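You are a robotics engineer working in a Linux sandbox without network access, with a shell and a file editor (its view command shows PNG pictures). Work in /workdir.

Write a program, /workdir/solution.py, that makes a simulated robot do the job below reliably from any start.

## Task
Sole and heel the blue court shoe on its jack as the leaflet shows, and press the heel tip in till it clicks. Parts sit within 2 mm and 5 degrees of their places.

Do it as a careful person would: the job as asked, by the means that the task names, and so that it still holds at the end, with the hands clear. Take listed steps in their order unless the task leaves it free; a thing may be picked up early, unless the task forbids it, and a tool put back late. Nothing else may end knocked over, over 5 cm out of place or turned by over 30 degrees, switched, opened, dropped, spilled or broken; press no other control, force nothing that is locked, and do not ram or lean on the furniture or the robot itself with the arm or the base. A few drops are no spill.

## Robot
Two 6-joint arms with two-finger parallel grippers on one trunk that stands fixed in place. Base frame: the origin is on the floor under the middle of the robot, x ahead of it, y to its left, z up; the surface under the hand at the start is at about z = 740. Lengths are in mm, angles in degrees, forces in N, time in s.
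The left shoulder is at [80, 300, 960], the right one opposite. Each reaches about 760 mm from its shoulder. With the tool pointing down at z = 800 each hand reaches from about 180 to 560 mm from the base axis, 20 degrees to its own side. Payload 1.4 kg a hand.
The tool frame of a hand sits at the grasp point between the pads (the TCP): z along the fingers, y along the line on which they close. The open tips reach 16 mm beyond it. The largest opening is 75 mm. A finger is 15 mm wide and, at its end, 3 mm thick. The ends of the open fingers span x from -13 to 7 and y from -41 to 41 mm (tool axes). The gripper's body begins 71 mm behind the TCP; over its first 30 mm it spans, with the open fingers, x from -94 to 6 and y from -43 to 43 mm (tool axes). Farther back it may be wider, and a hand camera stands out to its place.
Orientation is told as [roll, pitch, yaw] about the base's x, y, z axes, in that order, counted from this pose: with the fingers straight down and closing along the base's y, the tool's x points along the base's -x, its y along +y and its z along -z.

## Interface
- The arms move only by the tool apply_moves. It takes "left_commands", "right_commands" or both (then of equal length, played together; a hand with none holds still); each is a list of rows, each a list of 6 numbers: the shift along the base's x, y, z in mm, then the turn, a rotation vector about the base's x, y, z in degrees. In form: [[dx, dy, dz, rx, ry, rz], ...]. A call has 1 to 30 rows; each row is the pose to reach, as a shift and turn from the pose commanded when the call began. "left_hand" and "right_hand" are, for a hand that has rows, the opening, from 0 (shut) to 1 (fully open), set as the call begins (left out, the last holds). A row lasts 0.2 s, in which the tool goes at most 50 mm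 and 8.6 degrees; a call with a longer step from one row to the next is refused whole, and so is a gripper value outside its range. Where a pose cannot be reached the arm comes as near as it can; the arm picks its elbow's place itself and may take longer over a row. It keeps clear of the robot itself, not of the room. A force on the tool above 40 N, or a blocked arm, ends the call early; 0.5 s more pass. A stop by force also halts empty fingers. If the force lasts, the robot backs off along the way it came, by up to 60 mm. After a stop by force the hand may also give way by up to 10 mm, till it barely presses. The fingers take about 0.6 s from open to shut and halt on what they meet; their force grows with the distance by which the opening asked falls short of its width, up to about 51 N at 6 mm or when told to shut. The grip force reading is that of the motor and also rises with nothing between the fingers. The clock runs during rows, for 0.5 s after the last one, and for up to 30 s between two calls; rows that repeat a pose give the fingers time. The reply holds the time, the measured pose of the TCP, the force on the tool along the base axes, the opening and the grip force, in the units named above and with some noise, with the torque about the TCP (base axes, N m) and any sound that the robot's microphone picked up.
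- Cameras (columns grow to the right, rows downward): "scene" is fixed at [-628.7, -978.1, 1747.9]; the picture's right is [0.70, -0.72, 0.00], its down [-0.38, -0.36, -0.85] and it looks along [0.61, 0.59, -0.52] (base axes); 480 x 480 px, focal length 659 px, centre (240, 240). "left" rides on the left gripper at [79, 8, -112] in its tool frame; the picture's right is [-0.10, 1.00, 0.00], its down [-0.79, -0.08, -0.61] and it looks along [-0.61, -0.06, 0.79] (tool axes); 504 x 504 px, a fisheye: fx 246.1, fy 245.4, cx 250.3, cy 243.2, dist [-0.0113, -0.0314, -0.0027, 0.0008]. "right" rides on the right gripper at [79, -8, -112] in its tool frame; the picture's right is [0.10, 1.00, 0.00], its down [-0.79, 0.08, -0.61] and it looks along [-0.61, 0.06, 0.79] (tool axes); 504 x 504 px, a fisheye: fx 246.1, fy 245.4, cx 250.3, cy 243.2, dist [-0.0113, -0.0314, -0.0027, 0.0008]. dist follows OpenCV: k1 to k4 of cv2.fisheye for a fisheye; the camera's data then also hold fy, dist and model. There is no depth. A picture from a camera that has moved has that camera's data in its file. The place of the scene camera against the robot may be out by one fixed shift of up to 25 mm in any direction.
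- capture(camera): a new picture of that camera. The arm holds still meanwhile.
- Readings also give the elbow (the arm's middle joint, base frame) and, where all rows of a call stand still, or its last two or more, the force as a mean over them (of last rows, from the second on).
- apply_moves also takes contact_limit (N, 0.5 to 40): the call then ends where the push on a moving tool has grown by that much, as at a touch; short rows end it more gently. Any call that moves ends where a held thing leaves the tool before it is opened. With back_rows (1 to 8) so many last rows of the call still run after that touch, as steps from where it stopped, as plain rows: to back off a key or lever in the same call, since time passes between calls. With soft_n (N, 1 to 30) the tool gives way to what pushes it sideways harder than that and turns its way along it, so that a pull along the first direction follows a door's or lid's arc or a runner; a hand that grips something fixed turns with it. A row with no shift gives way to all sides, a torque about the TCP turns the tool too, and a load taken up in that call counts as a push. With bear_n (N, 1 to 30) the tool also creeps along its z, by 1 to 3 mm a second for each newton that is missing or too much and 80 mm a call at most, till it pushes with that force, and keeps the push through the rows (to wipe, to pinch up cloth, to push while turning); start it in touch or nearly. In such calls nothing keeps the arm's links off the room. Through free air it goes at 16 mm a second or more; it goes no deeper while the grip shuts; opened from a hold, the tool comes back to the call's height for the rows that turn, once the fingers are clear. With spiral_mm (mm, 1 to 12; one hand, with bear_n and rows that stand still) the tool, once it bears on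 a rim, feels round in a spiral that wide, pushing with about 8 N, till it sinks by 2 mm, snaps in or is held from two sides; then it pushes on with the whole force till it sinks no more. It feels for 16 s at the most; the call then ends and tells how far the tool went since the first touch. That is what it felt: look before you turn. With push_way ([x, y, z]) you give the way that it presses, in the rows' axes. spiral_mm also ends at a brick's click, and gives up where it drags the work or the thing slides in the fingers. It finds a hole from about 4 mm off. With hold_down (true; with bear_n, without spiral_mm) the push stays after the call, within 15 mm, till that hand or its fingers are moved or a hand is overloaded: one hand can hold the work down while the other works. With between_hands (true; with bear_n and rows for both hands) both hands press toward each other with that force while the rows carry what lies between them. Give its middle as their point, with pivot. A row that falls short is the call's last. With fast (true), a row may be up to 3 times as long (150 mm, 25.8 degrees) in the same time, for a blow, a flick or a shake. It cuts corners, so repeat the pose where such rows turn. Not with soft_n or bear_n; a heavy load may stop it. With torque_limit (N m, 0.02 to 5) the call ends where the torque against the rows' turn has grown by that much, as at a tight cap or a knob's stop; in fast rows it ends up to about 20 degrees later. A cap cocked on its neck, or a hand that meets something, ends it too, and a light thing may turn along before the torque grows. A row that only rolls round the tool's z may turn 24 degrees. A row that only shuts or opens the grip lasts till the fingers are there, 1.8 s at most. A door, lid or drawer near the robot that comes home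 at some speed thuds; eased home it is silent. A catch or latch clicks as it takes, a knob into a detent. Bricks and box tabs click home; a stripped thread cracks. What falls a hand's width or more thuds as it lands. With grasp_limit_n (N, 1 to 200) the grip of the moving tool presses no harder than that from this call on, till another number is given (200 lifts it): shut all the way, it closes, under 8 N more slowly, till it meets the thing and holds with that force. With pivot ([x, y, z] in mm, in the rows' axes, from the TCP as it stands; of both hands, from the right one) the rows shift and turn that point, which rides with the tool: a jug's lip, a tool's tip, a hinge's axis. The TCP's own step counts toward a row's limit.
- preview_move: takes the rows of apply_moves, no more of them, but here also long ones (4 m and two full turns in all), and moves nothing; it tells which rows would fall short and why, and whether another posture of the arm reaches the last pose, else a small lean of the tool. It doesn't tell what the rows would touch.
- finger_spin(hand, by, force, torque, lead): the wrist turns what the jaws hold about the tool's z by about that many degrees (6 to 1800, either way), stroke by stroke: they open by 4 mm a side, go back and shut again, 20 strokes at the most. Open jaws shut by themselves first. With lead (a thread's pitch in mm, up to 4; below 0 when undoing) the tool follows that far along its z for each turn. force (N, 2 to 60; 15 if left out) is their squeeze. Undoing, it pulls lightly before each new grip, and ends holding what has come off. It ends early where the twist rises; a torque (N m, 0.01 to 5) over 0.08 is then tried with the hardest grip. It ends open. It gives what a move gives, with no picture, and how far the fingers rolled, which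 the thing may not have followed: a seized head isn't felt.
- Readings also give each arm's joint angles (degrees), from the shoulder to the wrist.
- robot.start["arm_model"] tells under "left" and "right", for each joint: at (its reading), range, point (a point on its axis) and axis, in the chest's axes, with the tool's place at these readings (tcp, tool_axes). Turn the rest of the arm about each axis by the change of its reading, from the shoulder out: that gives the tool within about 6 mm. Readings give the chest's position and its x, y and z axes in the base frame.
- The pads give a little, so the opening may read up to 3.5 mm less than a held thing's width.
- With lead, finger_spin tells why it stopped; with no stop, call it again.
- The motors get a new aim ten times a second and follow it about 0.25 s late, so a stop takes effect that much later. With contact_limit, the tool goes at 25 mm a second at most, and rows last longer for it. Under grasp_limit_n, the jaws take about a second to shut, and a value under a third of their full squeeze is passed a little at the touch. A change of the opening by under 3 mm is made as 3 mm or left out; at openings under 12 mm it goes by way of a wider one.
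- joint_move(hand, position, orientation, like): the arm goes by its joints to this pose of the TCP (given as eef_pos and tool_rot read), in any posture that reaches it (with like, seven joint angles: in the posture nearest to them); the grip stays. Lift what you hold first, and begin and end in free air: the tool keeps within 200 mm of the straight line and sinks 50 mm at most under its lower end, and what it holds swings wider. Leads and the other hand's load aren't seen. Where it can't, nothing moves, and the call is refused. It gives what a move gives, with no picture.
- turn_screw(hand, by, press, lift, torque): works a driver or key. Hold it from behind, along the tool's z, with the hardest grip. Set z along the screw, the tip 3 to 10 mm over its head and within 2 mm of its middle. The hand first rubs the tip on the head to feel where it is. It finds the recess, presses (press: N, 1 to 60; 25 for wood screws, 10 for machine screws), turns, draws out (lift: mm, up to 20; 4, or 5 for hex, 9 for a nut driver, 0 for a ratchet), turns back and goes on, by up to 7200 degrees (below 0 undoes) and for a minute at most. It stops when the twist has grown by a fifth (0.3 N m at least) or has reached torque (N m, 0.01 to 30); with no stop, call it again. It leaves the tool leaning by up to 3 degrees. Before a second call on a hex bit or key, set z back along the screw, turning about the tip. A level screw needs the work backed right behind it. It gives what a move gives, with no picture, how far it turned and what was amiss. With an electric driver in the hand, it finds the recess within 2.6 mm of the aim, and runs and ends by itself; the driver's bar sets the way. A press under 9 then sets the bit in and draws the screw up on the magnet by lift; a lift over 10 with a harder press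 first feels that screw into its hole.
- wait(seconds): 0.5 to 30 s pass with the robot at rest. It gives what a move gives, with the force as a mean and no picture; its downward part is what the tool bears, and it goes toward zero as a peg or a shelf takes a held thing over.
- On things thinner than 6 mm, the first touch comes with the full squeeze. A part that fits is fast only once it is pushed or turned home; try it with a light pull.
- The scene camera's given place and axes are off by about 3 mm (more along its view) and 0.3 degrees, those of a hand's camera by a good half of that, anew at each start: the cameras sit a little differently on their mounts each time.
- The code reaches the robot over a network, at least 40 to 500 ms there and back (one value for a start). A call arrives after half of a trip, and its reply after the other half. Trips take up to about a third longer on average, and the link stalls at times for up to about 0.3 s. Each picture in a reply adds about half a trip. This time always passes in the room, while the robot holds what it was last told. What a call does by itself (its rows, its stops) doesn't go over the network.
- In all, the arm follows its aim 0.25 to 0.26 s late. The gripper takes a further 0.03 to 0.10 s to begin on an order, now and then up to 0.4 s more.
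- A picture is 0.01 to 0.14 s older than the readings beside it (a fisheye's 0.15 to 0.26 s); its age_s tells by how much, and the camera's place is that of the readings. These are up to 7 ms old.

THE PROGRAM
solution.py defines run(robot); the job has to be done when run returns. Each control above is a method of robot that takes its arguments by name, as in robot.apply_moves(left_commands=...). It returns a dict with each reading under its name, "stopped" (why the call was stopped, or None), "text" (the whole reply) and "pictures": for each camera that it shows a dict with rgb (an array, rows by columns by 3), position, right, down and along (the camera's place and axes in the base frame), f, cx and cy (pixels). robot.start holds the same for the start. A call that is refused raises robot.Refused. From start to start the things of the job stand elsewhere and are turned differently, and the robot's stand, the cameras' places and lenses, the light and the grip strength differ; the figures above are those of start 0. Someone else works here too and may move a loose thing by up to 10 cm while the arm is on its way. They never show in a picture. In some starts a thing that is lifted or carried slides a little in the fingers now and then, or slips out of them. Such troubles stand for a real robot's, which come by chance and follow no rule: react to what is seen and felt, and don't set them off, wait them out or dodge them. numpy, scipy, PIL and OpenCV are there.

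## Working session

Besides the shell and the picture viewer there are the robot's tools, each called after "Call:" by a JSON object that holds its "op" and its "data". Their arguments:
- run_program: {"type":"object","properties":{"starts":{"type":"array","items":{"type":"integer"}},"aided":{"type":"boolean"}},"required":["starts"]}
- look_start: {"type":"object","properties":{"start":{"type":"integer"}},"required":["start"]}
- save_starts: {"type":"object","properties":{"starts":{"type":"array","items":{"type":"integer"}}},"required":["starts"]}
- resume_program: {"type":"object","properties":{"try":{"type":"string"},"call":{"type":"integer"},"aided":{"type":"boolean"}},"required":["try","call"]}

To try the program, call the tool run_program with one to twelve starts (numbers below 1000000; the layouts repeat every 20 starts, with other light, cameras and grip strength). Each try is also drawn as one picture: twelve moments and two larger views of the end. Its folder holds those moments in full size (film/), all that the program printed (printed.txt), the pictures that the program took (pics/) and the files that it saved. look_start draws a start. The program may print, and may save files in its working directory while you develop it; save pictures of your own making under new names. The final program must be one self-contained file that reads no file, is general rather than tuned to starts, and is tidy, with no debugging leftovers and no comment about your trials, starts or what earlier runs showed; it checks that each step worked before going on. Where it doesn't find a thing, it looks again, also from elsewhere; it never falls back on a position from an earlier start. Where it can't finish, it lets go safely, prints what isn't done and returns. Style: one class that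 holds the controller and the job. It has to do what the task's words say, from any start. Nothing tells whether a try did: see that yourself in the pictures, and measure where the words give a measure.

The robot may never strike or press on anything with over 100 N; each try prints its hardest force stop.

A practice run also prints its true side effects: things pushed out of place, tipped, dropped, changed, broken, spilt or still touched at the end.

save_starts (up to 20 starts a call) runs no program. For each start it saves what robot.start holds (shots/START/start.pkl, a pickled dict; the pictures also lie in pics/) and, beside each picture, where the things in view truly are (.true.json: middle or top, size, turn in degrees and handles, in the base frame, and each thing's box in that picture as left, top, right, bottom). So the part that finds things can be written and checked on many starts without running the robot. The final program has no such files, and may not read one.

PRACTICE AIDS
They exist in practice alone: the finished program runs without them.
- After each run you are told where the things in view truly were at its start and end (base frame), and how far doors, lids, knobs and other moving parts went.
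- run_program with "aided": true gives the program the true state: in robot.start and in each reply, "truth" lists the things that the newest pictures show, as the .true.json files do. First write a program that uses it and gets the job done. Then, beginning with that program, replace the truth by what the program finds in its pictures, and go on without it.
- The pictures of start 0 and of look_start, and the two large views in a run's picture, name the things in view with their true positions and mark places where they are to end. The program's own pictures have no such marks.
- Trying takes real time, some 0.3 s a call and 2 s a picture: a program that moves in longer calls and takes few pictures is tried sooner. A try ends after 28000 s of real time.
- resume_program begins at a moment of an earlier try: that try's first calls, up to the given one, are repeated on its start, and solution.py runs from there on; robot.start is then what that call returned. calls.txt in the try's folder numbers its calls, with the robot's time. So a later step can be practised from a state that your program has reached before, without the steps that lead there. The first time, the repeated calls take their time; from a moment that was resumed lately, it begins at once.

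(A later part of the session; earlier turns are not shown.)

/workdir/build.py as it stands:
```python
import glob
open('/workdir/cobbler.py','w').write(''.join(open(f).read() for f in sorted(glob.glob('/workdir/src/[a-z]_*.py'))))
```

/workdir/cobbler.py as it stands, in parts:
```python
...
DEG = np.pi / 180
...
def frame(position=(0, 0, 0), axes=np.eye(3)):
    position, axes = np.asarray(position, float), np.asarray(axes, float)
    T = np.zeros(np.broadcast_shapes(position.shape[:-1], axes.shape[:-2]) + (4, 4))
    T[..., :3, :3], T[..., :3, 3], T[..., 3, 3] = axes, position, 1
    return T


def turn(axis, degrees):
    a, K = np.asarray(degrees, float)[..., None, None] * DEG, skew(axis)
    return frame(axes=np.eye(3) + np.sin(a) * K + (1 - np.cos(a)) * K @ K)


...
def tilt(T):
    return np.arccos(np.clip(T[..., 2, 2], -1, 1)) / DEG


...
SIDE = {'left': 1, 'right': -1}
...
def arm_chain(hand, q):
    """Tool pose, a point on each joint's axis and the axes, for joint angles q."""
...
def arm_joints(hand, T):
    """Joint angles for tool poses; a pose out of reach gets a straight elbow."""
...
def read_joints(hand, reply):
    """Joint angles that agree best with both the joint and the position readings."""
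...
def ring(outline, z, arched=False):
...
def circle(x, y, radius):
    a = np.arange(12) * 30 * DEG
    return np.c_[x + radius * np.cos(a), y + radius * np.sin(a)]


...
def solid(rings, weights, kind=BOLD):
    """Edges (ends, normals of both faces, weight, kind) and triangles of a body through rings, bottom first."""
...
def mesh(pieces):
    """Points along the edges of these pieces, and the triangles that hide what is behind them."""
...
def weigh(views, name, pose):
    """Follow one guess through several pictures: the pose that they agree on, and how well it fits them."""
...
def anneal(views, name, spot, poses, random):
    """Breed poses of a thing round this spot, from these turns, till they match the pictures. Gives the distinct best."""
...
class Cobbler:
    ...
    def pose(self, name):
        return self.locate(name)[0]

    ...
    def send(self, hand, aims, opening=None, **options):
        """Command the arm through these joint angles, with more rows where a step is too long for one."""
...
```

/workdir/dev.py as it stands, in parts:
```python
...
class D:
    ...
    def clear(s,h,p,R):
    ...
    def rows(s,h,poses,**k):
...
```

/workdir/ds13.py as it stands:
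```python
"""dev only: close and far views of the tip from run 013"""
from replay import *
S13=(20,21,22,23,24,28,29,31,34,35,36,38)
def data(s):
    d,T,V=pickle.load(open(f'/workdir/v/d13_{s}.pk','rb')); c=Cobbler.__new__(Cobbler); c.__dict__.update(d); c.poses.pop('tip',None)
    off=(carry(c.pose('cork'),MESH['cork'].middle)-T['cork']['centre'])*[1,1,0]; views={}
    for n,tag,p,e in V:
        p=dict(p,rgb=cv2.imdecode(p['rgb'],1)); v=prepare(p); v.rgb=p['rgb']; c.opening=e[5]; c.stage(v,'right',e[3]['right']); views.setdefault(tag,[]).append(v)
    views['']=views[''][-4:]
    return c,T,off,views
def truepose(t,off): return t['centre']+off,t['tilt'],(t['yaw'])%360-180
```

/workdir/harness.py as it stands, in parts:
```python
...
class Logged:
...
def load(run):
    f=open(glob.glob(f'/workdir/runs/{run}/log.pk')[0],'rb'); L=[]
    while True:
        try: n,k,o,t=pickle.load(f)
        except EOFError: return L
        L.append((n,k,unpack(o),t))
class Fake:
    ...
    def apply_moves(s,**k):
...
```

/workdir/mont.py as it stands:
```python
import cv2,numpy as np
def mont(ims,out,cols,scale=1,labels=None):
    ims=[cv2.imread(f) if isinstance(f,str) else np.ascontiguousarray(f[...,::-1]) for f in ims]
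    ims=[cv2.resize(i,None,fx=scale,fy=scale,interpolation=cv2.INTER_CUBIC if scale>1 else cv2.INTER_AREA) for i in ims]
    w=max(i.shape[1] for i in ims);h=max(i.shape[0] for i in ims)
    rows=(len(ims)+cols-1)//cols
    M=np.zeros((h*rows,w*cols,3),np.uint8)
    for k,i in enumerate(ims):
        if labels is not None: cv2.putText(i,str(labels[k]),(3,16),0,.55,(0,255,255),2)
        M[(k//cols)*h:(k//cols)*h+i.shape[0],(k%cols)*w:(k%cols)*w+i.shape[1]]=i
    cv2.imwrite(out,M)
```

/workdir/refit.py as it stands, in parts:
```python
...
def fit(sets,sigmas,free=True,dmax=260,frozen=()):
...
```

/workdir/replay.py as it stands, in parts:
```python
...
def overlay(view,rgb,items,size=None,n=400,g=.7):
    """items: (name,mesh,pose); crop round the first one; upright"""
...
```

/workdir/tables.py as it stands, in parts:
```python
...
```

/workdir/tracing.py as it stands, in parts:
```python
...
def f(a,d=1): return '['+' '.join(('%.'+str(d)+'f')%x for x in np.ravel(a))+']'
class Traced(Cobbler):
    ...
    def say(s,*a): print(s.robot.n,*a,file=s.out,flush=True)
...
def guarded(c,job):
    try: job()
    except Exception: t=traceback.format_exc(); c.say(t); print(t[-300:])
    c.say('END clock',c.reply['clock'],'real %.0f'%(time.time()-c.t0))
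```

View /workdir/v/a.png

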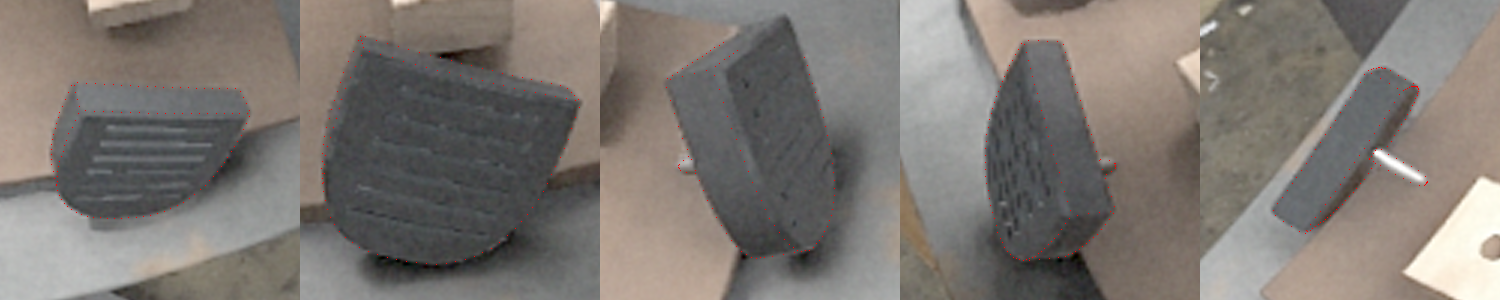

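```bash
cd /workdir; cat refit.py; cat tables.py; cat /tmp/r1.py; python3 -c "
from ds13 import *
for s in (20,28,24): print(data(s)[1]['tip'])
print(data(20)[1]['plate'],data(20)[1]['heel'])"
```

```text
"""dev only: joint fit of shapes, poses and cameras"""
from replay import *
import tables
OUT=tables.ORDER[-6:]
USES={'shoe':['ARCH','PINS','INSOLE','UPPER','RIM','PIN','POST'],'shank':['ARCH','PINS','HOLES','SHANK'],'cork':['PINS','HOLES','CORK'],'sole':['ARCH','PINS','HOLES','SOLE'],
 'tread':['PINS','HOLES','TREAD'],'heel':['HOLES','HEEL'],'plate':['HOLES','HEEL'],'tip':['HEEL','TIP_PIN'],'holder':['HOLDER']}
def bld(k,a=None,b=None):
    if a is None: return shape(k)
    old=getattr(cb,a); setattr(cb,a,old+1e-6*b); m=shape(k); setattr(cb,a,old); return m
def mk(p,T,h,sd=(1.,.2),op=75.):
    v=prepare(p); v.pose=T.copy(); v.T0=T.copy(); v.sd=sd; v.balls=np.array([[0,0,-99,1.]]); v.own=carry(inverse(CAMERA[h]),finger_mesh(op).triangles); v.rgb=p['rgb']; v.glare=0; return v
def fit(sets,sigmas,free=True,dmax=260,frozen=()):
    for sg in sigmas:
        idx={};N=0;basis={}
        for k in tables.ORDER:
            v=getattr(cb,k)
            if k in OUT: nr=unit(unit(np.roll(v,-1,0)-v)+unit(v-np.roll(v,1,0)))[:,::-1]*[1,-1]; basis[k]=[np.eye(len(v))[j][:,None]*nr for j in range(len(v))]
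            else: basis[k]=[e.reshape(v.shape) for e in np.eye(v.size)]
            idx[k]=N+np.arange(len(basis[k])); N+=len(basis[k])
        NS=N; M={k:bld(k) for k in USES}
        dP={k:np.array([(bld(k,a,b).points-M[k].points)/1e-6 if free else 0*M[k].points for a in USES[k] for b in basis[a]]) for k in USES}
        HS=np.zeros((NS,NS)); gS=np.zeros(NS); back=[]; stat={k:[] for k in USES}
        for C,pose in sets:
            N=NS+7*len(C)+6*len(pose); H=np.zeros((N,N)); g=np.zeros(N); oo={k:NS+6*j+np.arange(6) for j,k in enumerate(pose)}; o=NS+6*len(pose)
            for k in pose: H[np.ix_(oo[k],oo[k])]+=np.linalg.inv(doubt_about(k,np.eye(4),4,5))
            for v in C:
                a=o+np.arange(7); o+=7; pw=np.r_[spread(*v.sd),.3]**-2; H[a,a]+=pw; g[a]-=pw*np.r_[twist_of(inverse(v.T0)@v.pose),0]; v.a=a
                v.solids={k:carry(inverse(v.pose)@pose[k],M[k].triangles) for k in pose}; v.solids['own']=v.own
                for k in pose:
                    if np.linalg.norm(carry(pose[k],M[k].middle)-v.pose[:3,3])>dmax: continue
                    e=outline(v,k,M[k],pose[k])
                    if len(e.index)<10: continue
                    f=match(v,e,sg); w=e.weight*f.merit*f.alone/(1+(f.way/(sg*.7))**2)**2/.8**2; c=e.weight*e.clear
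                    q=c@(np.minimum(1,f.merit/.6)*np.exp(-(f.way/1.2)**2))/(c.sum()+1); stat[k].append((q,c.sum()))
                    if sg<1.6 and q<.4: continue
                    J=(e.normals[:,None]@e.slope)[:,0]
                    JJ=np.c_[-J@adjoint(inverse(pose[k])@v.pose),f.polarity,J,np.einsum('pnj,nj->np',dP[k][:,e.index],J[:,:3])]
                    cols=np.r_[a,oo[k],np.concatenate([idx[b] for b in USES[k]])]
                    H[np.ix_(cols,cols)]+=JJ.T@(JJ*w[:,None]); g[cols]+=JJ.T@(w*f.way)
            Hi=np.linalg.inv(H[NS:,NS:]); B=H[:NS,NS:]; HS+=H[:NS,:NS]-B@Hi@B.T; gS+=g[:NS]-B@Hi@g[NS:]; back.append((Hi,B,g[NS:],oo))
        for k in tables.ORDER:
            wv=np.full(len(idx[k]),3. if k in OUT else 1.)
            if k in('HEEL','PLATE','TIP'): wv[5::6]=300
            if k in frozen: wv[:]=1e8
            HS[idx[k],idx[k]]+=wv
        a=idx['PINS'][[1,4]]; HS[np.ix_(a,a)]+=1e6*np.array([[1,-1],[-1,1]]); gS[a]-=1e6*np.array([1,-1])*(cb.PINS[0,1]-cb.PINS[1,1])
        d=np.linalg.solve(HS,gS)
        for k in tables.ORDER: setattr(cb,k,getattr(cb,k)+sum(b*x for b,x in zip(basis[k],d[idx[k]])))
        for (C,pose),(Hi,B,g,oo) in zip(sets,back):
            x=np.r_[d,Hi@(g-B.T@d)]
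            for k in pose: pose[k]=pose[k]@screw(x[oo[k]])
            for v in C: v.pose=v.pose@screw(x[v.a[:6]]); v.glare=x[v.a[6]]
        print(sg,' '.join('%s %.2f'%(k,np.average(np.array(v)[:,0],weights=np.array(v)[:,1])) for k,v in stat.items() if v),flush=True)
    cb.MESH.update({k:shape(k) for k in USES})
def save(): tables.write({k:getattr(cb,k) for k in tables.ORDER}); os.system('python3 /workdir/build.py')
"""dev: write src/b_a_tables.py from a dict of arrays"""
import numpy as np, textwrap
DOC={'ARCH':'x of both bends and the rise between them','PINS':'x, y and top of the three locating pins',
'PIN':'radius, radius at the top, length of the taper','POST':'half sizes, half sizes at the top, heights of chamfer and top, bore',
'HOLES':'radius of a pin hole, half sizes of a slot','RIM':'height of the rim round the insole',
'HEEL':'D-shaped sections from the seat up; the last is also that of plate and tip','TIP_PIN':'radius, length, length of the point, thickness of the tip',
'HOLDER':'half sizes, height, radius of the hole','INSOLE':'outlines, counter-clockwise'}
ORDER=['ARCH','PINS','PIN','POST','HOLES','RIM','HEEL','TIP_PIN','HOLDER','INSOLE','UPPER','SOLE','SHANK','CORK','TREAD']
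def write(p):
    out=['\n\n# ---------------------------------------------------------------- shapes of the shoe and its parts\n'
     '# Every part is given in its final place. The origin lies on the post\'s axis at the heel seat,\n# x runs from the toe to the heel and z up.\n\n']
    for k in ORDER:
        v=np.array(p[k],float); f=lambda a,d:'('+', '.join('%g'%(round(x,d)+0) for x in a)+')'
        d=1 if k in ORDER[-6:] else 2
        s=f(v,d)[1:-1] if v.ndim==1 else ', '.join(f(r,d).replace(' ','~') for r in v)
        one=f'{k} = np.array([{s}])'.replace('~',' '); doc='  # '+DOC[k] if k in DOC else ''
        if len(one+doc)<=120: out.append(one+doc+'\n')
        else: out.append(f'{k} = np.array([{doc}\n'+'\n'.join('    '+l.replace('~',' ') for l in textwrap.wrap(s,113,break_on_hyphens=False))+'])\n')
    open('/workdir/src/b_a_tables.py','w').write(''.join(out))
import sys; sys.path.insert(0,'/workdir')
from refit import *
import cam
_,C=cam.load('004_start17'); p,pose,cams=pickle.load(open('model1.pkl','rb'))
V=[mk(c.p,frame(t,R),c.h,(.7,.15)) for c,(t,R) in zip(C,cams)]
P={k:frame(*v)@frame([0,0,{'sole':-.5,'tread':-3,'cork':-1.5,'shank':-1.7,'plate':-2,'heel':-.5,'tip':-.8}.get(k,0)]) for k,v in pose.items()}
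sets=[(V,P)]; DS=pickle.load(open('v/ds11.pkl','rb'))
for s,(V,P,tr) in DS.items():
    if s in(1,2,3,11,18): P.pop('tip',None)
    if s==8: P.pop('heel')
    sets.append(([mk(p,T,h,(1.2,.3)) for p,T,h,q,lag in V],P))
for (V,P),(Ts,P2) in zip(sets,pickle.load(open('v/refit1.pkl','rb'))):
    P.update(P2)
    for v,T in zip(V,Ts): v.pose=T
fit(sets,[2,1.5],False); fit(sets,[2,1.5,1.5,1.2]+[1]*4,frozen=('RIM',))
for k in tables.ORDER[:-6]: print(k,getattr(cb,k).round(2).tolist())
print('glare',[np.round(np.median([v.glare for v in V]),2) for V,P in sets])
save()
for k in USES:
    if k=='shoe': continue
    R=np.array([np.r_[(inverse(P['shoe'])@P[k])[2,3],(P[k]@frame(MESH[k].middle))[2,3]-P['shoe'][2,3],tilt(inverse(P['shoe'])@P[k])] for V,P in sets if k in P]); print(k,np.median(R,0),R[0])
pickle.dump([([v.pose for v in V],P) for V,P in sets],open('v/refit1.pkl','wb'))
V,P=sets[0]; ims=[]
for i,k in ((8,'shoe'),(1,'shoe'),(26,'heel'),(29,'heel'),(40,'tip'),(38,'tip'),(28,'plate'),(67,'shank'),(62,'sole'),(22,'cork'),(29,'tread')): ims.append(overlay(V[i],V[i].rgb,[(k,MESH[k],P[k])]))
V,P=sets[1]; ims.append(overlay(V[8],V[8].rgb,[('tip',MESH['tip'],P['tip'])]))
mont(ims,'v/a.png',4)
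{'name': 'heel tip', 'centre': [321.0, -311.0, 750.0], 'size': [35.0, 35.0, 20.0], 'yaw': -155.0, 'tilt': 180, 'foot_top_z': [740.0, 760.0]}
{'name': 'heel tip', 'centre': [362.0, -310.0, 750.0], 'size': [35.0, 35.0, 20.0], 'yaw': 6.0, 'tilt': 180, 'foot_top_z': [740.0, 760.0]}
{'name': 'heel tip', 'centre': [557.0, -231.0, 748.0], 'size': [35.0, 35.0, 20.0], 'yaw': -108.0, 'tilt': 34, 'foot_top_z': [730.0, 767.0]}
{'name': 'heel plate', 'centre': [419.0, -228.0, 759.0], 'size': [35.0, 36.0, 3.0], 'yaw': -177.0, 'tilt': 0, 'foot_top_z': [758.0, 761.0]} {'name': 'block heel', 'centre': [493.0, -225.0, 764.0], 'size': [56.0, 56.0, 32.0], 'yaw': -177.0, 'tilt': 0, 'foot_top_z': [748.0, 780.0]}
```

```bash
cd /workdir; cat > /tmp/r2.py <<'E'
import sys; sys.path.insert(0,'/workdir')
from ds13 import *
import refit, tables
rng=np.random.default_rng(0)
cb.TIP=np.r_[HEEL[-1]]; cb.TIP_PIN=np.r_[TIP_PIN,.6,.3,.7]
old=shape
def shp(name):
    if name!='tip': return old(name)
    (radius,length,point,thick,r0,inset,bev),z=cb.TIP_PIN,FACES['tip'][0]
    pin=[ring(circle(0,0,r),z-d) for r,d in ((r0,length),(radius,length-point),(radius,0))]
    top=cb.TIP+inset*np.array([1,0,-1,-1,-1,0])
    return mesh([solid([ring(dee(*cb.TIP),z),ring(dee(*top),z+thick)],(1,1)),solid(pin,(.6,.6,.6),PLAIN)])
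refit.shape=shp; refit.USES.clear(); refit.USES['tip']=['TIP','TIP_PIN']; tables.ORDER.insert(7,'TIP')
sets=[]
for s in S13:
    c,T,off,V=data(s); p,tl,yaw=truepose(T['tip'],off); views=V['']+V['tip']
    F=anneal(views,'tip',p,frame(axes=Rotation.random(8000,random_state=rng).as_matrix()),rng)
    P=F[0][1]; fl=frame([0,0,45.4])@turn(X,180)@frame([0,0,-45.4])
    R=[weigh(views,'tip',Q) for _,P in F[:3] for Q in (P,P@fl) if abs(tilt(Q)-tl)<20]; f=max(R,key=lambda f:f.merit); print(s,'%.2f'%f.score,tilt(f.pose).round(),end=' | ')
    for v in V['tip']: v.T0=v.pose.copy(); v.sd=(1.,.3); v.own=v.solids['right']
    sets.append((V['tip'],{'tip':f.pose}))
refit.fit(sets,[3,2,1.5],False); refit.fit(sets,[2,2,1.5,1.5,1.2,1,1,1])
print(cb.TIP,cb.TIP_PIN)
ims=[overlay(sets[i][0][j],sets[i][0][j].rgb,[('tip',cb.MESH['tip'],sets[i][1]['tip'])],size=75,n=380,g=.55) for i,j in ((1,4),(6,3),(9,3),(11,2),(5,2),(11,1),(11,3),(8,1))]
mont(ims,'v/a.png',4)
E
python3 /tmp/r2.py
```

```text
20 0.81 179.0 | 21 0.75 58.0 | 22 0.73 43.0 | 23 0.66 35.0 | 24 0.74 34.0 | 28 0.85 179.0 | 29 0.63 34.0 | 31 0.68 26.0 | 34 0.72 13.0 | 35 0.85 34.0 | 36 0.73 34.0 | 38 0.72 34.0 | 3 tip 0.71
2 tip 0.78
1.5 tip 0.79
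2 tip 0.79
2 tip 0.80
1.5 tip 0.80
1.5 tip 0.80
1.2 tip 0.80
1 tip 0.80
1 tip 0.80
1 tip 0.81
[-18.06 -10.27  16.45  17.41  17.01   0.75] [ 1.53 11.77  1.74  7.23  1.16  0.09  0.7 ]
```

View /workdir/v/a.png

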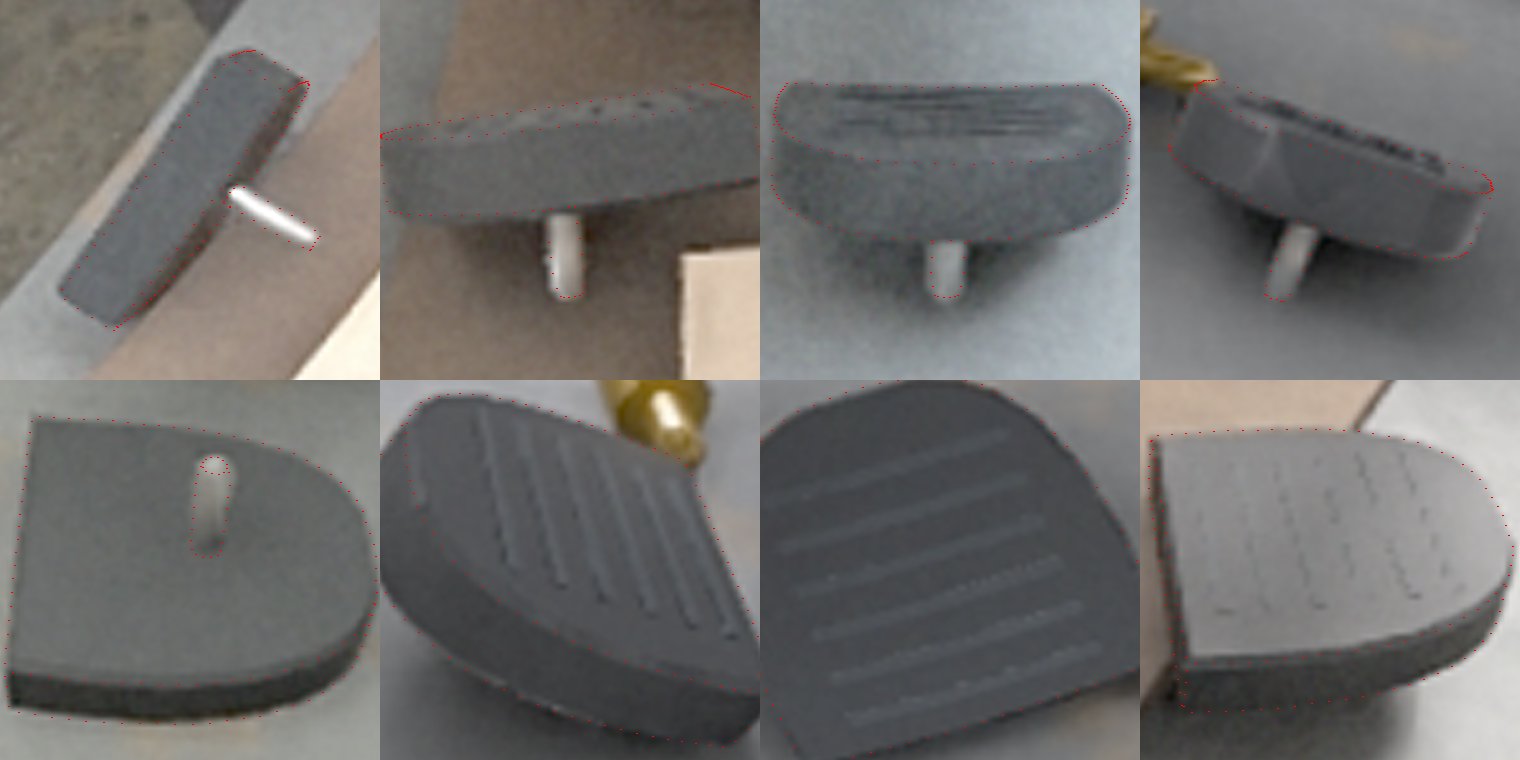

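```bash
cd /workdir; cat > /tmp/j1.py <<'E'
import sys; sys.path.insert(0,'/workdir')
from replay import *
def moves(run):
    L=load(run); o=L[0][2]; q={h:read_joints(h,o) for h in SIDE}; aim=dict(q); out=[]
    for i,(n,k,o,t) in enumerate(L):
        if n!='apply_moves': continue
        for h in SIDE:
            if h+'_commands' in k:
                r=np.array(k[h+'_commands']); T=arm_chain(h,aim[h])[0]
                A=arm_joints(h,frame(T[:3,3]+r[:,:3],Rotation.from_rotvec(r[:,3:],degrees=True).as_matrix()@T[:3,:3])); aim[h]=A[-1]
                q1=read_joints(h,o); out.append((i,h,A,q[h],q1,np.r_[o[h+'_wrist_force'],o[h+'_ft_torque']],o)); q[h]=q1
    return out
if __name__=='__main__':
    M=moves('012_start17')
    for i,h,A,q0,q1,F,o in M:
        if 41<=i<=49 or 63<=i<=71 or 254<=i<=263:
            top=A[np.abs(A-A[-1]).sum(1).argmax()]
            print(i,len(A),'hop',(top-A[-1])/DEG,'aim-q',(A[-1]-q1)/DEG,'dq',(q1-q0)/DEG)
    for hand in SIDE:
        D=[];Tq=[]
        for i,h,A,q0,q1,F,o in M:
            if h!=hand: continue
            T,p,a=arm_chain(h,q1); Tq.append(np.cross(a,T[:3,3]-p)@F[:3]/1000+a@F[3:]); D.append((A[-1]-q1)/DEG)
        D=np.array(D);Tq=np.array(Tq)
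        for j in range(6): c=np.polyfit(D[:,j],Tq[:,j],1); print(hand,j+1,c,'r %.2f'%np.corrcoef(D[:,j],Tq[:,j])[0,1],'sdD %.2f'%D[:,j].std(),'res %.2f'%((Tq[:,j]-np.polyval(c,D[:,j])).std()/abs(c[0])))
E
python3 /tmp/j1.py; cp /tmp/j1.py devmoves.py; sed -i '/^if __name__/,$d' devmoves.py
```

```text
41 7 hop [-0.58 -3.24 -1.43  1.91 -0.8  -0.91] aim-q [ 0.2   0.83  0.43 -0.57  0.14  0.42] dq [ 0.04  1.01 -0.09 -1.1   0.02 -0.11]
42 7 hop [-0.58 -3.24 -1.43  1.91 -0.8  -0.91] aim-q [0.13 1.21 0.02 0.1  0.13 0.34] dq [ 0.07 -0.34  0.49 -0.79 -0.03  0.11]
43 7 hop [-0.58 -3.24 -1.43  1.91 -0.8  -0.91] aim-q [ 0.08  1.03  0.57 -0.53  0.16  0.35] dq [ 0.01  0.32 -0.65  0.76 -0.06 -0.01]
44 7 hop [-0.58 -3.24 -1.43  1.91 -0.8  -0.91] aim-q [ 0.02  1.29  0.08 -0.06  0.2   0.33] dq [ 0.01 -0.23  0.62 -0.58 -0.04  0.01]
45 7 hop [-0.58 -3.24 -1.43  1.91 -0.8  -0.91] aim-q [ 0.15  1.22  0.44 -0.43  0.18  0.23] dq [-0.26  0.19 -0.44  0.45  0.02  0.09]
46 7 hop [-0.58 -3.24 -1.43  1.91 -0.8  -0.91] aim-q [ 0.14  1.23  0.54 -0.45  0.19  0.19] dq [ 0.12  0.04 -0.04 -0.04 -0.01  0.  ]
47 7 hop [-0.58 -3.24 -1.43  1.91 -0.8  -0.91] aim-q [0.19 1.49 0.13 0.09 0.18 0.36] dq [-0.04 -0.23  0.5  -0.59  0.02 -0.2 ]
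48 7 hop [-0.58 -3.24 -1.43  1.91 -0.8  -0.91] aim-q [0.25 1.55 0.1  0.11 0.26 0.49] dq [-0.03  0.05 -0.06  0.11 -0.09 -0.1 ]
49 7 hop [-0.58 -3.24 -1.43  1.91 -0.8  -0.91] aim-q [ 0.17  1.6   0.01 -0.31  0.09  0.25] dq [0.11 0.05 0.02 0.53 0.2  0.3 ]
63 7 hop [-0.58 -2.45 -3.17  2.41 -0.8  -0.91] aim-q [ 0.17  0.93 -0.42  0.06  0.17  0.2 ] dq [-0.07  0.13  1.14 -0.97  0.09  0.01]
64 7 hop [-0.58 -2.45 -3.17  2.41 -0.8  -0.91] aim-q [ 0.28  0.74 -0.31  0.14  0.19  0.34] dq [-0.01  0.16 -0.31  0.11 -0.2  -0.2 ]
65 7 hop [-0.58 -2.45 -3.17  2.41 -0.8  -0.91] aim-q [ 0.25  0.59  0.14 -0.34  0.23  0.38] dq [ 0.09  0.06 -0.49  0.57 -0.1  -0.  ]
66 7 hop [-0.58 -2.45 -3.17  2.41 -0.8  -0.91] aim-q [ 0.29  0.91 -0.7   0.36  0.3   0.41] dq [-0.02 -0.43  0.99 -0.8  -0.09 -0.  ]
67 7 hop [-0.58 -2.45 -3.17  2.41 -0.8  -0.91] aim-q [ 0.28  0.17  0.3  -0.37  0.21  0.43] dq [ 0.04  0.78 -1.21  0.9   0.09  0.  ]
68 7 hop [-0.58 -2.45 -3.17  2.41 -0.8  -0.91] aim-q [ 0.24 -0.11  0.52 -0.49  0.27  0.37] dq [ 0.06  0.03 -0.   -0.02 -0.09  0.1 ]
69 7 hop [-0.58 -2.45 -3.17  2.41 -0.8  -0.91] aim-q [ 0.15  0.42 -0.68  0.27  0.16  0.26] dq [ 0.09 -0.8   1.41 -0.89  0.1   0.1 ]
70 7 hop [-0.58 -2.45 -3.17  2.41 -0.8  -0.91] aim-q [ 0.16  0.47 -0.44 -0.11  0.24  0.23] dq [-0.04  0.02 -0.53  0.55 -0.12 -0.  ]
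71 7 hop [-0.58 -2.45 -3.17  2.41 -0.8  -0.91] aim-q [ 0.12  0.63 -0.46  0.22  0.12  0.09] dq [ 0.02 -0.13 -0.07 -0.34  0.13  0.1 ]
254 7 hop [-0.58 -2.81 -1.66  1.72 -0.8  -0.91] aim-q [ 0.21  0.65  0.84 -0.65  0.04  0.34] dq [ 0.12  1.53 -0.69 -0.61  0.13 -0.11]
255 7 hop [-0.58 -2.81 -1.66  1.72 -0.8  -0.91] aim-q [ 0.13  0.86 -0.11  0.09  0.18  0.42] dq [ 0.03 -0.27  1.22 -0.89 -0.21 -0.1 ]
256 7 hop [-0.58 -2.81 -1.66  1.72 -0.8  -0.91] aim-q [ 0.11  1.01  0.03 -0.06  0.11  0.22] dq [-0.04 -0.11 -0.29  0.22  0.08  0.2 ]
257 7 hop [-0.58 -2.81 -1.66  1.72 -0.8  -0.91] aim-q [ 0.15  0.72  0.66 -0.47  0.26  0.46] dq [-0.09  0.37 -0.69  0.47 -0.17 -0.31]
258 7 hop [-0.58 -2.81 -1.66  1.72 -0.8  -0.91] aim-q [ 0.13  0.69 -0.16  0.    0.13  0.4 ] dq [ 0.01 -0.02  1.01 -0.58  0.16  0.11]
259 7 hop [-0.58 -2.81 -1.66  1.72 -0.8  -0.91] aim-q [0.16 0.95 0.22 0.   0.29 0.3 ] dq [-0.06 -0.3  -0.54  0.06 -0.18  0.1 ]
260 7 hop [-0.58 -2.81 -1.66  1.72 -0.8  -0.91] aim-q [ 0.12  0.4   0.37 -0.32  0.14  0.27] dq [ 0.04  0.62 -0.12  0.37  0.19  0.01]
261 7 hop [-0.58 -2.81 -1.66  1.72 -0.8  -0.91] aim-q [ 0.11  1.4  -0.74  0.51  0.32  0.35] dq [-0.01 -1.16  1.17 -0.87 -0.2  -0.11]
262 7 hop [-0.58 -2.81 -1.66  1.72 -0.8  -0.91] aim-q [ 0.09  0.84 -0.17  0.1   0.16  0.36] dq [-0.    0.82 -0.9   0.59  0.2   0.  ]
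263 7 hop [-0.58 -2.81 -1.66  1.72 -0.8  -0.91] aim-q [ 0.12  0.77  0.14 -0.57  0.22  0.27] dq [-0.05  0.04 -0.34  0.7  -0.08  0.1 ]
left 1 [-0.21 -0.04] r -0.12 sdD 0.13 res 1.02
left 2 [-0.37 -0.1 ] r -0.39 sdD 0.77 res 1.79
left 3 [-0.66 -0.23] r -0.56 sdD 0.59 res 0.87
left 4 [ 0.33 -0.03] r 0.32 sdD 0.47 res 1.37
left 5 [-0.02  0.02] r -0.04 sdD 0.23 res 5.11
left 6 [-0.04 -0.01] r -0.12 sdD 0.20 res 1.62
right 1 [-0.26 -0.02] r -0.15 sdD 0.15 res 1.01
right 2 [-0.07 -0.01] r -0.12 sdD 0.68 res 5.47
right 3 [-0.54  0.06] r -0.54 sdD 0.55 res 0.86
right 4 [0.46 0.14] r 0.39 sdD 0.36 res 0.87
right 5 [0.01 0.01] r 0.02 sdD 0.23 res 12.39
right 6 [-0.02 -0.01] r -0.09 sdD 0.27 res 2.97
```

```bash
cd /workdir; cat > solution.py <<'E'
import sys; sys.path.insert(0,'/workdir')
from tracing import *
def run(robot):
    c=Traced(Logged(robot)); S=int(os.getcwd().split('start')[-1]); rng=np.random.default_rng(S); R=[]
    def job():
        del c.fixtures['anything']
        hand='right'
        if S==17:
            # stiffness and stops: press shut fingers on the bench
            for T in (frame([400,-335,760])@DOWN,frame([400,-335,760])@turn(Y,-35)@DOWN):
                c.robot.tag='go'; c.send(hand,[arm_joints(hand,frame([0,0,70])@T)]*2,0)
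                c.robot.tag='press'
                for d in (40,20,10,0,-10,-20,-30,-40,-50,-40,-30,-20,-10,0,20,40):
                    if not c.send(hand,[arm_joints(hand,frame([0,0,d])@T)]*3): c.say('stopped',d); break
                    c.say(d,f(c.reply['right_eef_pos']),f(c.reply['right_tool_rot']),f(c.reply['right_wrist_force']),f(c.reply['right_ft_torque'],2))
                    if abs(c.reply['right_wrist_force'][2])>31 and d<0: break
                c.robot.tag='go'; c.send(hand,[arm_joints(hand,frame([0,0,40])@T)]*2,0)
            def raw(rows,**k):
                o=c.robot.apply_moves(right_commands=rows,**k); c.say(rows[-1],k,f(o['right_eef_pos']),f(o['right_tool_rot']),f(o['right_wrist_force']),o['stopped'],o['text'][:0],[l for l in o['text'].split('\n') if not l.startswith(('clock','left','right','chest'))])
            c.robot.tag='raw'; z=lambda d:[0,0,d,0,0,0]
            raw([z(0)]*2); raw([z(-30),z(-60),z(-90)],contact_limit=10); raw([z(0)]*2); raw([z(20)]*2); raw([z(20)]*2); raw([z(-20)]*2)
            raw([z(0)]*10,bear_n=20,push_way=[0,0,-1]); raw([z(0)]*2); raw([z(30)]*2)
            raw([z(-30),z(-60),z(-90),z(-120),z(-150)]); raw([z(0)]*2); raw([z(30)]*2); raw([z(30)]*2); raw([z(-30)]*2)
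            return
        T={0:frame([470,-150,930])@turn(Y,-10)@DOWN,1:frame([540,-100,950])@turn(Y,-35)@DOWN,2:frame([420,-300,830])@turn(Y,-5)@DOWN}[S]
        q0=arm_joints(hand,T); c.send(hand,[q0]*2)
        for name,hop,shares in (('A',8,(.7,.35,.1,0,0)),('B',8,(.5,0,0)),('C',8,(0,0)),('D',14,(.5,0,0)),('E',5,(0,0)),('F',8,(.8,.6,.4,.2,0,0,0))):
            for k in range(12):
                goal=frame(rng.normal(size=3)*.5)@T
                q,top=(arm_joints(hand,frame(Z*lift)@goal) for lift in (0,hop))
                side=np.where(np.abs(top-q)>.25*DEG,np.sign(top-q),-1); top=q+side*np.maximum(np.abs(top-q),.25*DEG)
                c.send(hand,[top+side*FRICTION*1.2]*2+[q+(top-q)*s-side*FRICTION for s in shares])
                R.append((name,(c.q[hand]-q)/DEG,arm_chain(hand,c.q[hand])[0][:3,3]-goal[:3,3]))
            r=R[-12:]; c.say(name,'q sd',f(np.std([x[1] for x in r],0),2),'mean',f(np.mean([x[1] for x in r],0),2),'tcp sd',f(np.std([x[2] for x in r],0),2),'mean',f(np.mean([x[2] for x in r],0)))
    guarded(c,job)
E
```

```text
(no output)
```

Call:
{"op": "run_program", "data": {"starts": [0,1,2,17], "aided": true}}

```text
start 0: the program ran to its end; ended at 126 s after 73 calls; force stops 0; side effects: none; picture: runs/014_start0/film.png
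truly, at the start (base frame, mm): steel shank middle [457.0, 172.0, 779.0], turned 178.0 degrees; leather sole middle [415.0, 94.0, 782.0], turned 178.0 degrees; cork filler middle [347.0, -144.0, 759.0], turned -177.0 degrees; rubber tread middle [477.0, -137.0, 760.0], turned -177.0 degrees; block heel middle [493.0, -225.0, 764.0], turned -177.0 degrees; heel plate middle [419.0, -228.0, 759.0], turned -177.0 degrees; heel tip middle [321.0, -311.0, 750.0], turned -155.0 degrees; white strap end middle [347.0, -354.0, 746.0], turned -90.0 degrees; white strap middle [435.0, -355.0, 744.0]; tagged party shoe middle [390.0, 400.0, 760.0], turned -2.0 degrees; parts board middle [417.0, -180.0, 752.0], turned -87.0 degrees; black strap middle [435.0, -414.0, 743.0]; black strap end middle [324.0, -414.0, 746.0], turned -90.0 degrees; white strap end middle [523.0, -354.0, 746.0], turned -90.0 degrees; sole rest middle [416.0, 120.0, 770.0], turned 178.0 degrees; black strap end middle [546.0, -414.0, 746.0], turned -90.0 degrees
truly, at the end (base frame, mm): steel shank middle [457.0, 172.0, 779.0], turned 178.0 degrees; leather sole middle [415.0, 94.0, 782.0], turned 178.0 degrees; cork filler middle [347.0, -144.0, 759.0], turned -177.0 degrees; rubber tread middle [477.0, -137.0, 760.0], turned -177.0 degrees; block heel middle [493.0, -225.0, 764.0], turned -177.0 degrees; heel plate middle [419.0, -228.0, 759.0], turned -177.0 degrees; heel tip middle [321.0, -311.0, 750.0], turned -155.0 degrees; unsoled court shoe middle [425.0, -29.0, 830.0], turned -180.0 degrees; tagged party shoe middle [390.0, 400.0, 760.0], turned -2.0 degrees; parts board middle [417.0, -180.0, 752.0], turned -87.0 degrees; sole rest middle [416.0, 120.0, 770.0], turned 178.0 degrees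; leaflet middle [646.0, -30.0, 873.0], turned -90.0 degrees; pink shoe box right lid wing middle [399.0, 514.0, 741.0], turned to 0.0 degrees (shut 90.0, open 0.0); pink shoe box right back ear middle [297.0, 499.0, 741.0], turned to 0.0 degrees (shut 90.0, open 0.0); pink shoe box right inner wall middle [198.0, 426.0, 741.0], turned to 0.0 degrees (shut 90.0, open 0.0); white strap middle [435.0, -355.0, 744.0]
truly, parts that move: pink shoe box right lid wing turns from 90 (shut) to 0 (open) degrees: 0 at the start, 0 to 0 on the way, 0 at the end; pink shoe box right back ear turns from 90 (shut) to 0 (open) degrees: 0 at the start, 0 to 0 on the way, 0 at the end; pink shoe box right inner wall turns from 90 (shut) to 0 (open) degrees: 0 at the start, 0 to 0 on the way, 0 at the end

start 1: the program ran to its end; ended at 155 s after 73 calls; force stops 0; side effects: none; picture: runs/014_start1/film.png
truly, at the start (base frame, mm): steel shank middle [412.0, 174.0, 779.0], turned 177.0 degrees; leather sole middle [369.0, 97.0, 782.0], turned 177.0 degrees; cork filler middle [301.0, -170.0, 759.0], turned 175.0 degrees; rubber tread middle [431.0, -180.0, 760.0], turned 175.0 degrees; block heel middle [435.0, -269.0, 764.0], turned 175.0 degrees; heel plate middle [361.0, -263.0, 759.0], turned 175.0 degrees; heel tip middle [248.0, -245.0, 755.0], turned -47.0 degrees; white strap middle [385.0, -355.0, 744.0]; white strap end middle [473.0, -354.0, 746.0], turned -90.0 degrees; parts board middle [366.0, -215.0, 752.0], turned -95.0 degrees; tagged party shoe middle [340.0, 400.0, 760.0], turned -2.0 degrees; white strap end middle [297.0, -354.0, 746.0], turned -90.0 degrees; black strap middle [385.0, -414.0, 743.0]; black strap end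 middle [496.0, -414.0, 746.0], turned -90.0 degrees; black strap end middle [274.0, -414.0, 746.0], turned -90.0 degrees; sole rest middle [370.0, 122.0, 770.0], turned 177.0 degrees
truly, at the end (base frame, mm): steel shank middle [412.0, 174.0, 779.0], turned 177.0 degrees; leather sole middle [369.0, 97.0, 782.0], turned 177.0 degrees; cork filler middle [301.0, -170.0, 759.0], turned 175.0 degrees; rubber tread middle [431.0, -180.0, 760.0], turned 175.0 degrees; block heel middle [435.0, -269.0, 764.0], turned 175.0 degrees; heel plate middle [361.0, -263.0, 759.0], turned 175.0 degrees; heel tip middle [248.0, -245.0, 755.0], turned -47.0 degrees; leaflet middle [596.0, -30.0, 873.0], turned -90.0 degrees; tagged party shoe middle [340.0, 400.0, 760.0], turned -2.0 degrees; unsoled court shoe middle [375.0, -29.0, 830.0], turned -180.0 degrees; sole rest middle [370.0, 122.0, 770.0], turned 177.0 degrees; pink shoe box right lid wing middle [349.0, 514.0, 741.0], turned to 0.0 degrees (shut 90.0, open 0.0); parts board middle [366.0, -215.0, 752.0], turned -95.0 degrees; pink shoe box right back ear middle [247.0, 499.0, 741.0], turned to 0.0 degrees (shut 90.0, open 0.0); pink shoe box right inner wall middle [148.0, 426.0, 741.0], turned to 0.0 degrees (shut 90.0, open 0.0); white strap end middle [473.0, -354.0, 746.0], turned -90.0 degrees
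truly, parts that move: pink shoe box right lid wing turns from 90 (shut) to 0 (open) degrees: 0 at the start, 0 to 0 on the way, 0 at the end; pink shoe box right back ear turns from 90 (shut) to 0 (open) degrees: 0 at the start, 0 to 0 on the way, 0 at the end; pink shoe box right inner wall turns from 90 (shut) to 0 (open) degrees: 0 at the start, 0 to 0 on the way, 0 at the end

start 2: the program ran to its end; ended at 127 s after 73 calls; force stops 0; side effects: none; picture: runs/014_start2/film.png
truly, at the start (base frame, mm): steel shank middle [500.0, 305.0, 779.0], turned -177.0 degrees; leather sole middle [464.0, 224.0, 782.0], turned -177.0 degrees; cork filler middle [389.0, -41.0, 759.0], turned 179.0 degrees; rubber tread middle [519.0, -42.0, 760.0], turned 179.0 degrees; block heel middle [571.0, -199.0, 756.0], turned 7.0 degrees; heel plate middle [455.0, -129.0, 759.0], turned 179.0 degrees; heel tip middle [326.0, -113.0, 748.0], turned 78.0 degrees; black strap end middle [374.0, -314.0, 746.0], turned -90.0 degrees; white strap end middle [397.0, -254.0, 746.0], turned -90.0 degrees; sole rest middle [463.0, 250.0, 770.0], turned -177.0 degrees; black strap middle [485.0, -314.0, 743.0]; white strap middle [485.0, -255.0, 744.0]; cork sandal sole middle [485.0, -419.0, 760.0], turned 0.0 degrees; white strap end middle [573.0, -254.0, 746.0], turned -90.0 degrees; black strap end middle [596.0, -314.0, 746.0], turned -90.0 degrees; tagged party shoe middle [440.0, 500.0, 760.0], turned -2.0 degrees
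truly, at the end (base frame, mm): steel shank middle [500.0, 305.0, 779.0], turned -177.0 degrees; leather sole middle [464.0, 224.0, 782.0], turned -177.0 degrees; cork filler middle [389.0, -41.0, 759.0], turned 179.0 degrees; rubber tread middle [519.0, -42.0, 760.0], turned 179.0 degrees; block heel middle [571.0, -199.0, 756.0], turned 7.0 degrees; heel plate middle [455.0, -129.0, 759.0], turned 179.0 degrees; heel tip middle [326.0, -113.0, 748.0], turned 78.0 degrees; black strap end middle [374.0, -314.0, 746.0], turned -90.0 degrees; white strap end middle [397.0, -254.0, 746.0], turned -90.0 degrees; black strap middle [485.0, -314.0, 743.0]; white strap middle [485.0, -255.0, 744.0]; cork sandal sole middle [485.0, -419.0, 760.0], turned 0.0 degrees; sole rest middle [463.0, 250.0, 770.0], turned -177.0 degrees; white strap end middle [573.0, -254.0, 746.0], turned -90.0 degrees; black strap end middle [596.0, -314.0, 746.0], turned -90.0 degrees; parts board middle [457.0, -81.0, 752.0], turned -91.0 degrees

start 17: the program ran to its end; ended at 58 s after 41 calls; force stops 2, the hardest at 44 N; side effects: none; picture: runs/014_start17/film.png
truly, at the start (base frame, mm): steel shank middle [458.0, 230.0, 779.0], turned 173.0 degrees; leather sole middle [409.0, 157.0, 782.0], turned 173.0 degrees; cork filler middle [357.0, -98.0, 759.0], turned -180.0 degrees; rubber tread middle [487.0, -98.0, 760.0], turned -180.0 degrees; block heel middle [499.0, -186.0, 764.0], turned 180.0 degrees; heel plate middle [424.0, -186.0, 759.0], turned 180.0 degrees; heel tip middle [532.0, -268.0, 748.0], turned -42.0 degrees; white strap middle [435.0, -305.0, 744.0]; white strap end middle [347.0, -304.0, 746.0], turned -90.0 degrees; black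 strap middle [435.0, -364.0, 743.0]; black strap end middle [324.0, -364.0, 746.0], turned -90.0 degrees; sole rest middle [412.0, 182.0, 770.0], turned 173.0 degrees; white strap end middle [523.0, -304.0, 746.0], turned -90.0 degrees; tagged party shoe middle [390.0, 450.0, 760.0], turned -2.0 degrees; black strap end middle [546.0, -364.0, 746.0], turned -90.0 degrees; cork sandal sole middle [435.0, -469.0, 760.0], turned 0.0 degrees
truly, at the end (base frame, mm): steel shank middle [458.0, 230.0, 779.0], turned 173.0 degrees; leather sole middle [409.0, 157.0, 782.0], turned 173.0 degrees; cork filler middle [357.0, -98.0, 759.0], turned -180.0 degrees; rubber tread middle [487.0, -98.0, 760.0], turned -180.0 degrees; block heel middle [499.0, -186.0, 764.0], turned 180.0 degrees; heel plate middle [424.0, -186.0, 759.0], turned 180.0 degrees; heel tip middle [532.0, -268.0, 748.0], turned -42.0 degrees; white strap middle [435.0, -305.0, 744.0]; black strap middle [435.0, -364.0, 743.0]; white strap end middle [347.0, -304.0, 746.0], turned -90.0 degrees; black strap end middle [324.0, -364.0, 746.0], turned -90.0 degrees; white strap end middle [523.0, -304.0, 746.0], turned -90.0 degrees; cork sandal sole middle [435.0, -469.0, 760.0], turned 0.0 degrees; black strap end middle [546.0, -364.0, 746.0], turned -90.0 degrees; sole rest middle [412.0, 182.0, 770.0], turned 173.0 degrees; tagged party shoe middle [390.0, 450.0, 760.0], turned -2.0 degrees
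```

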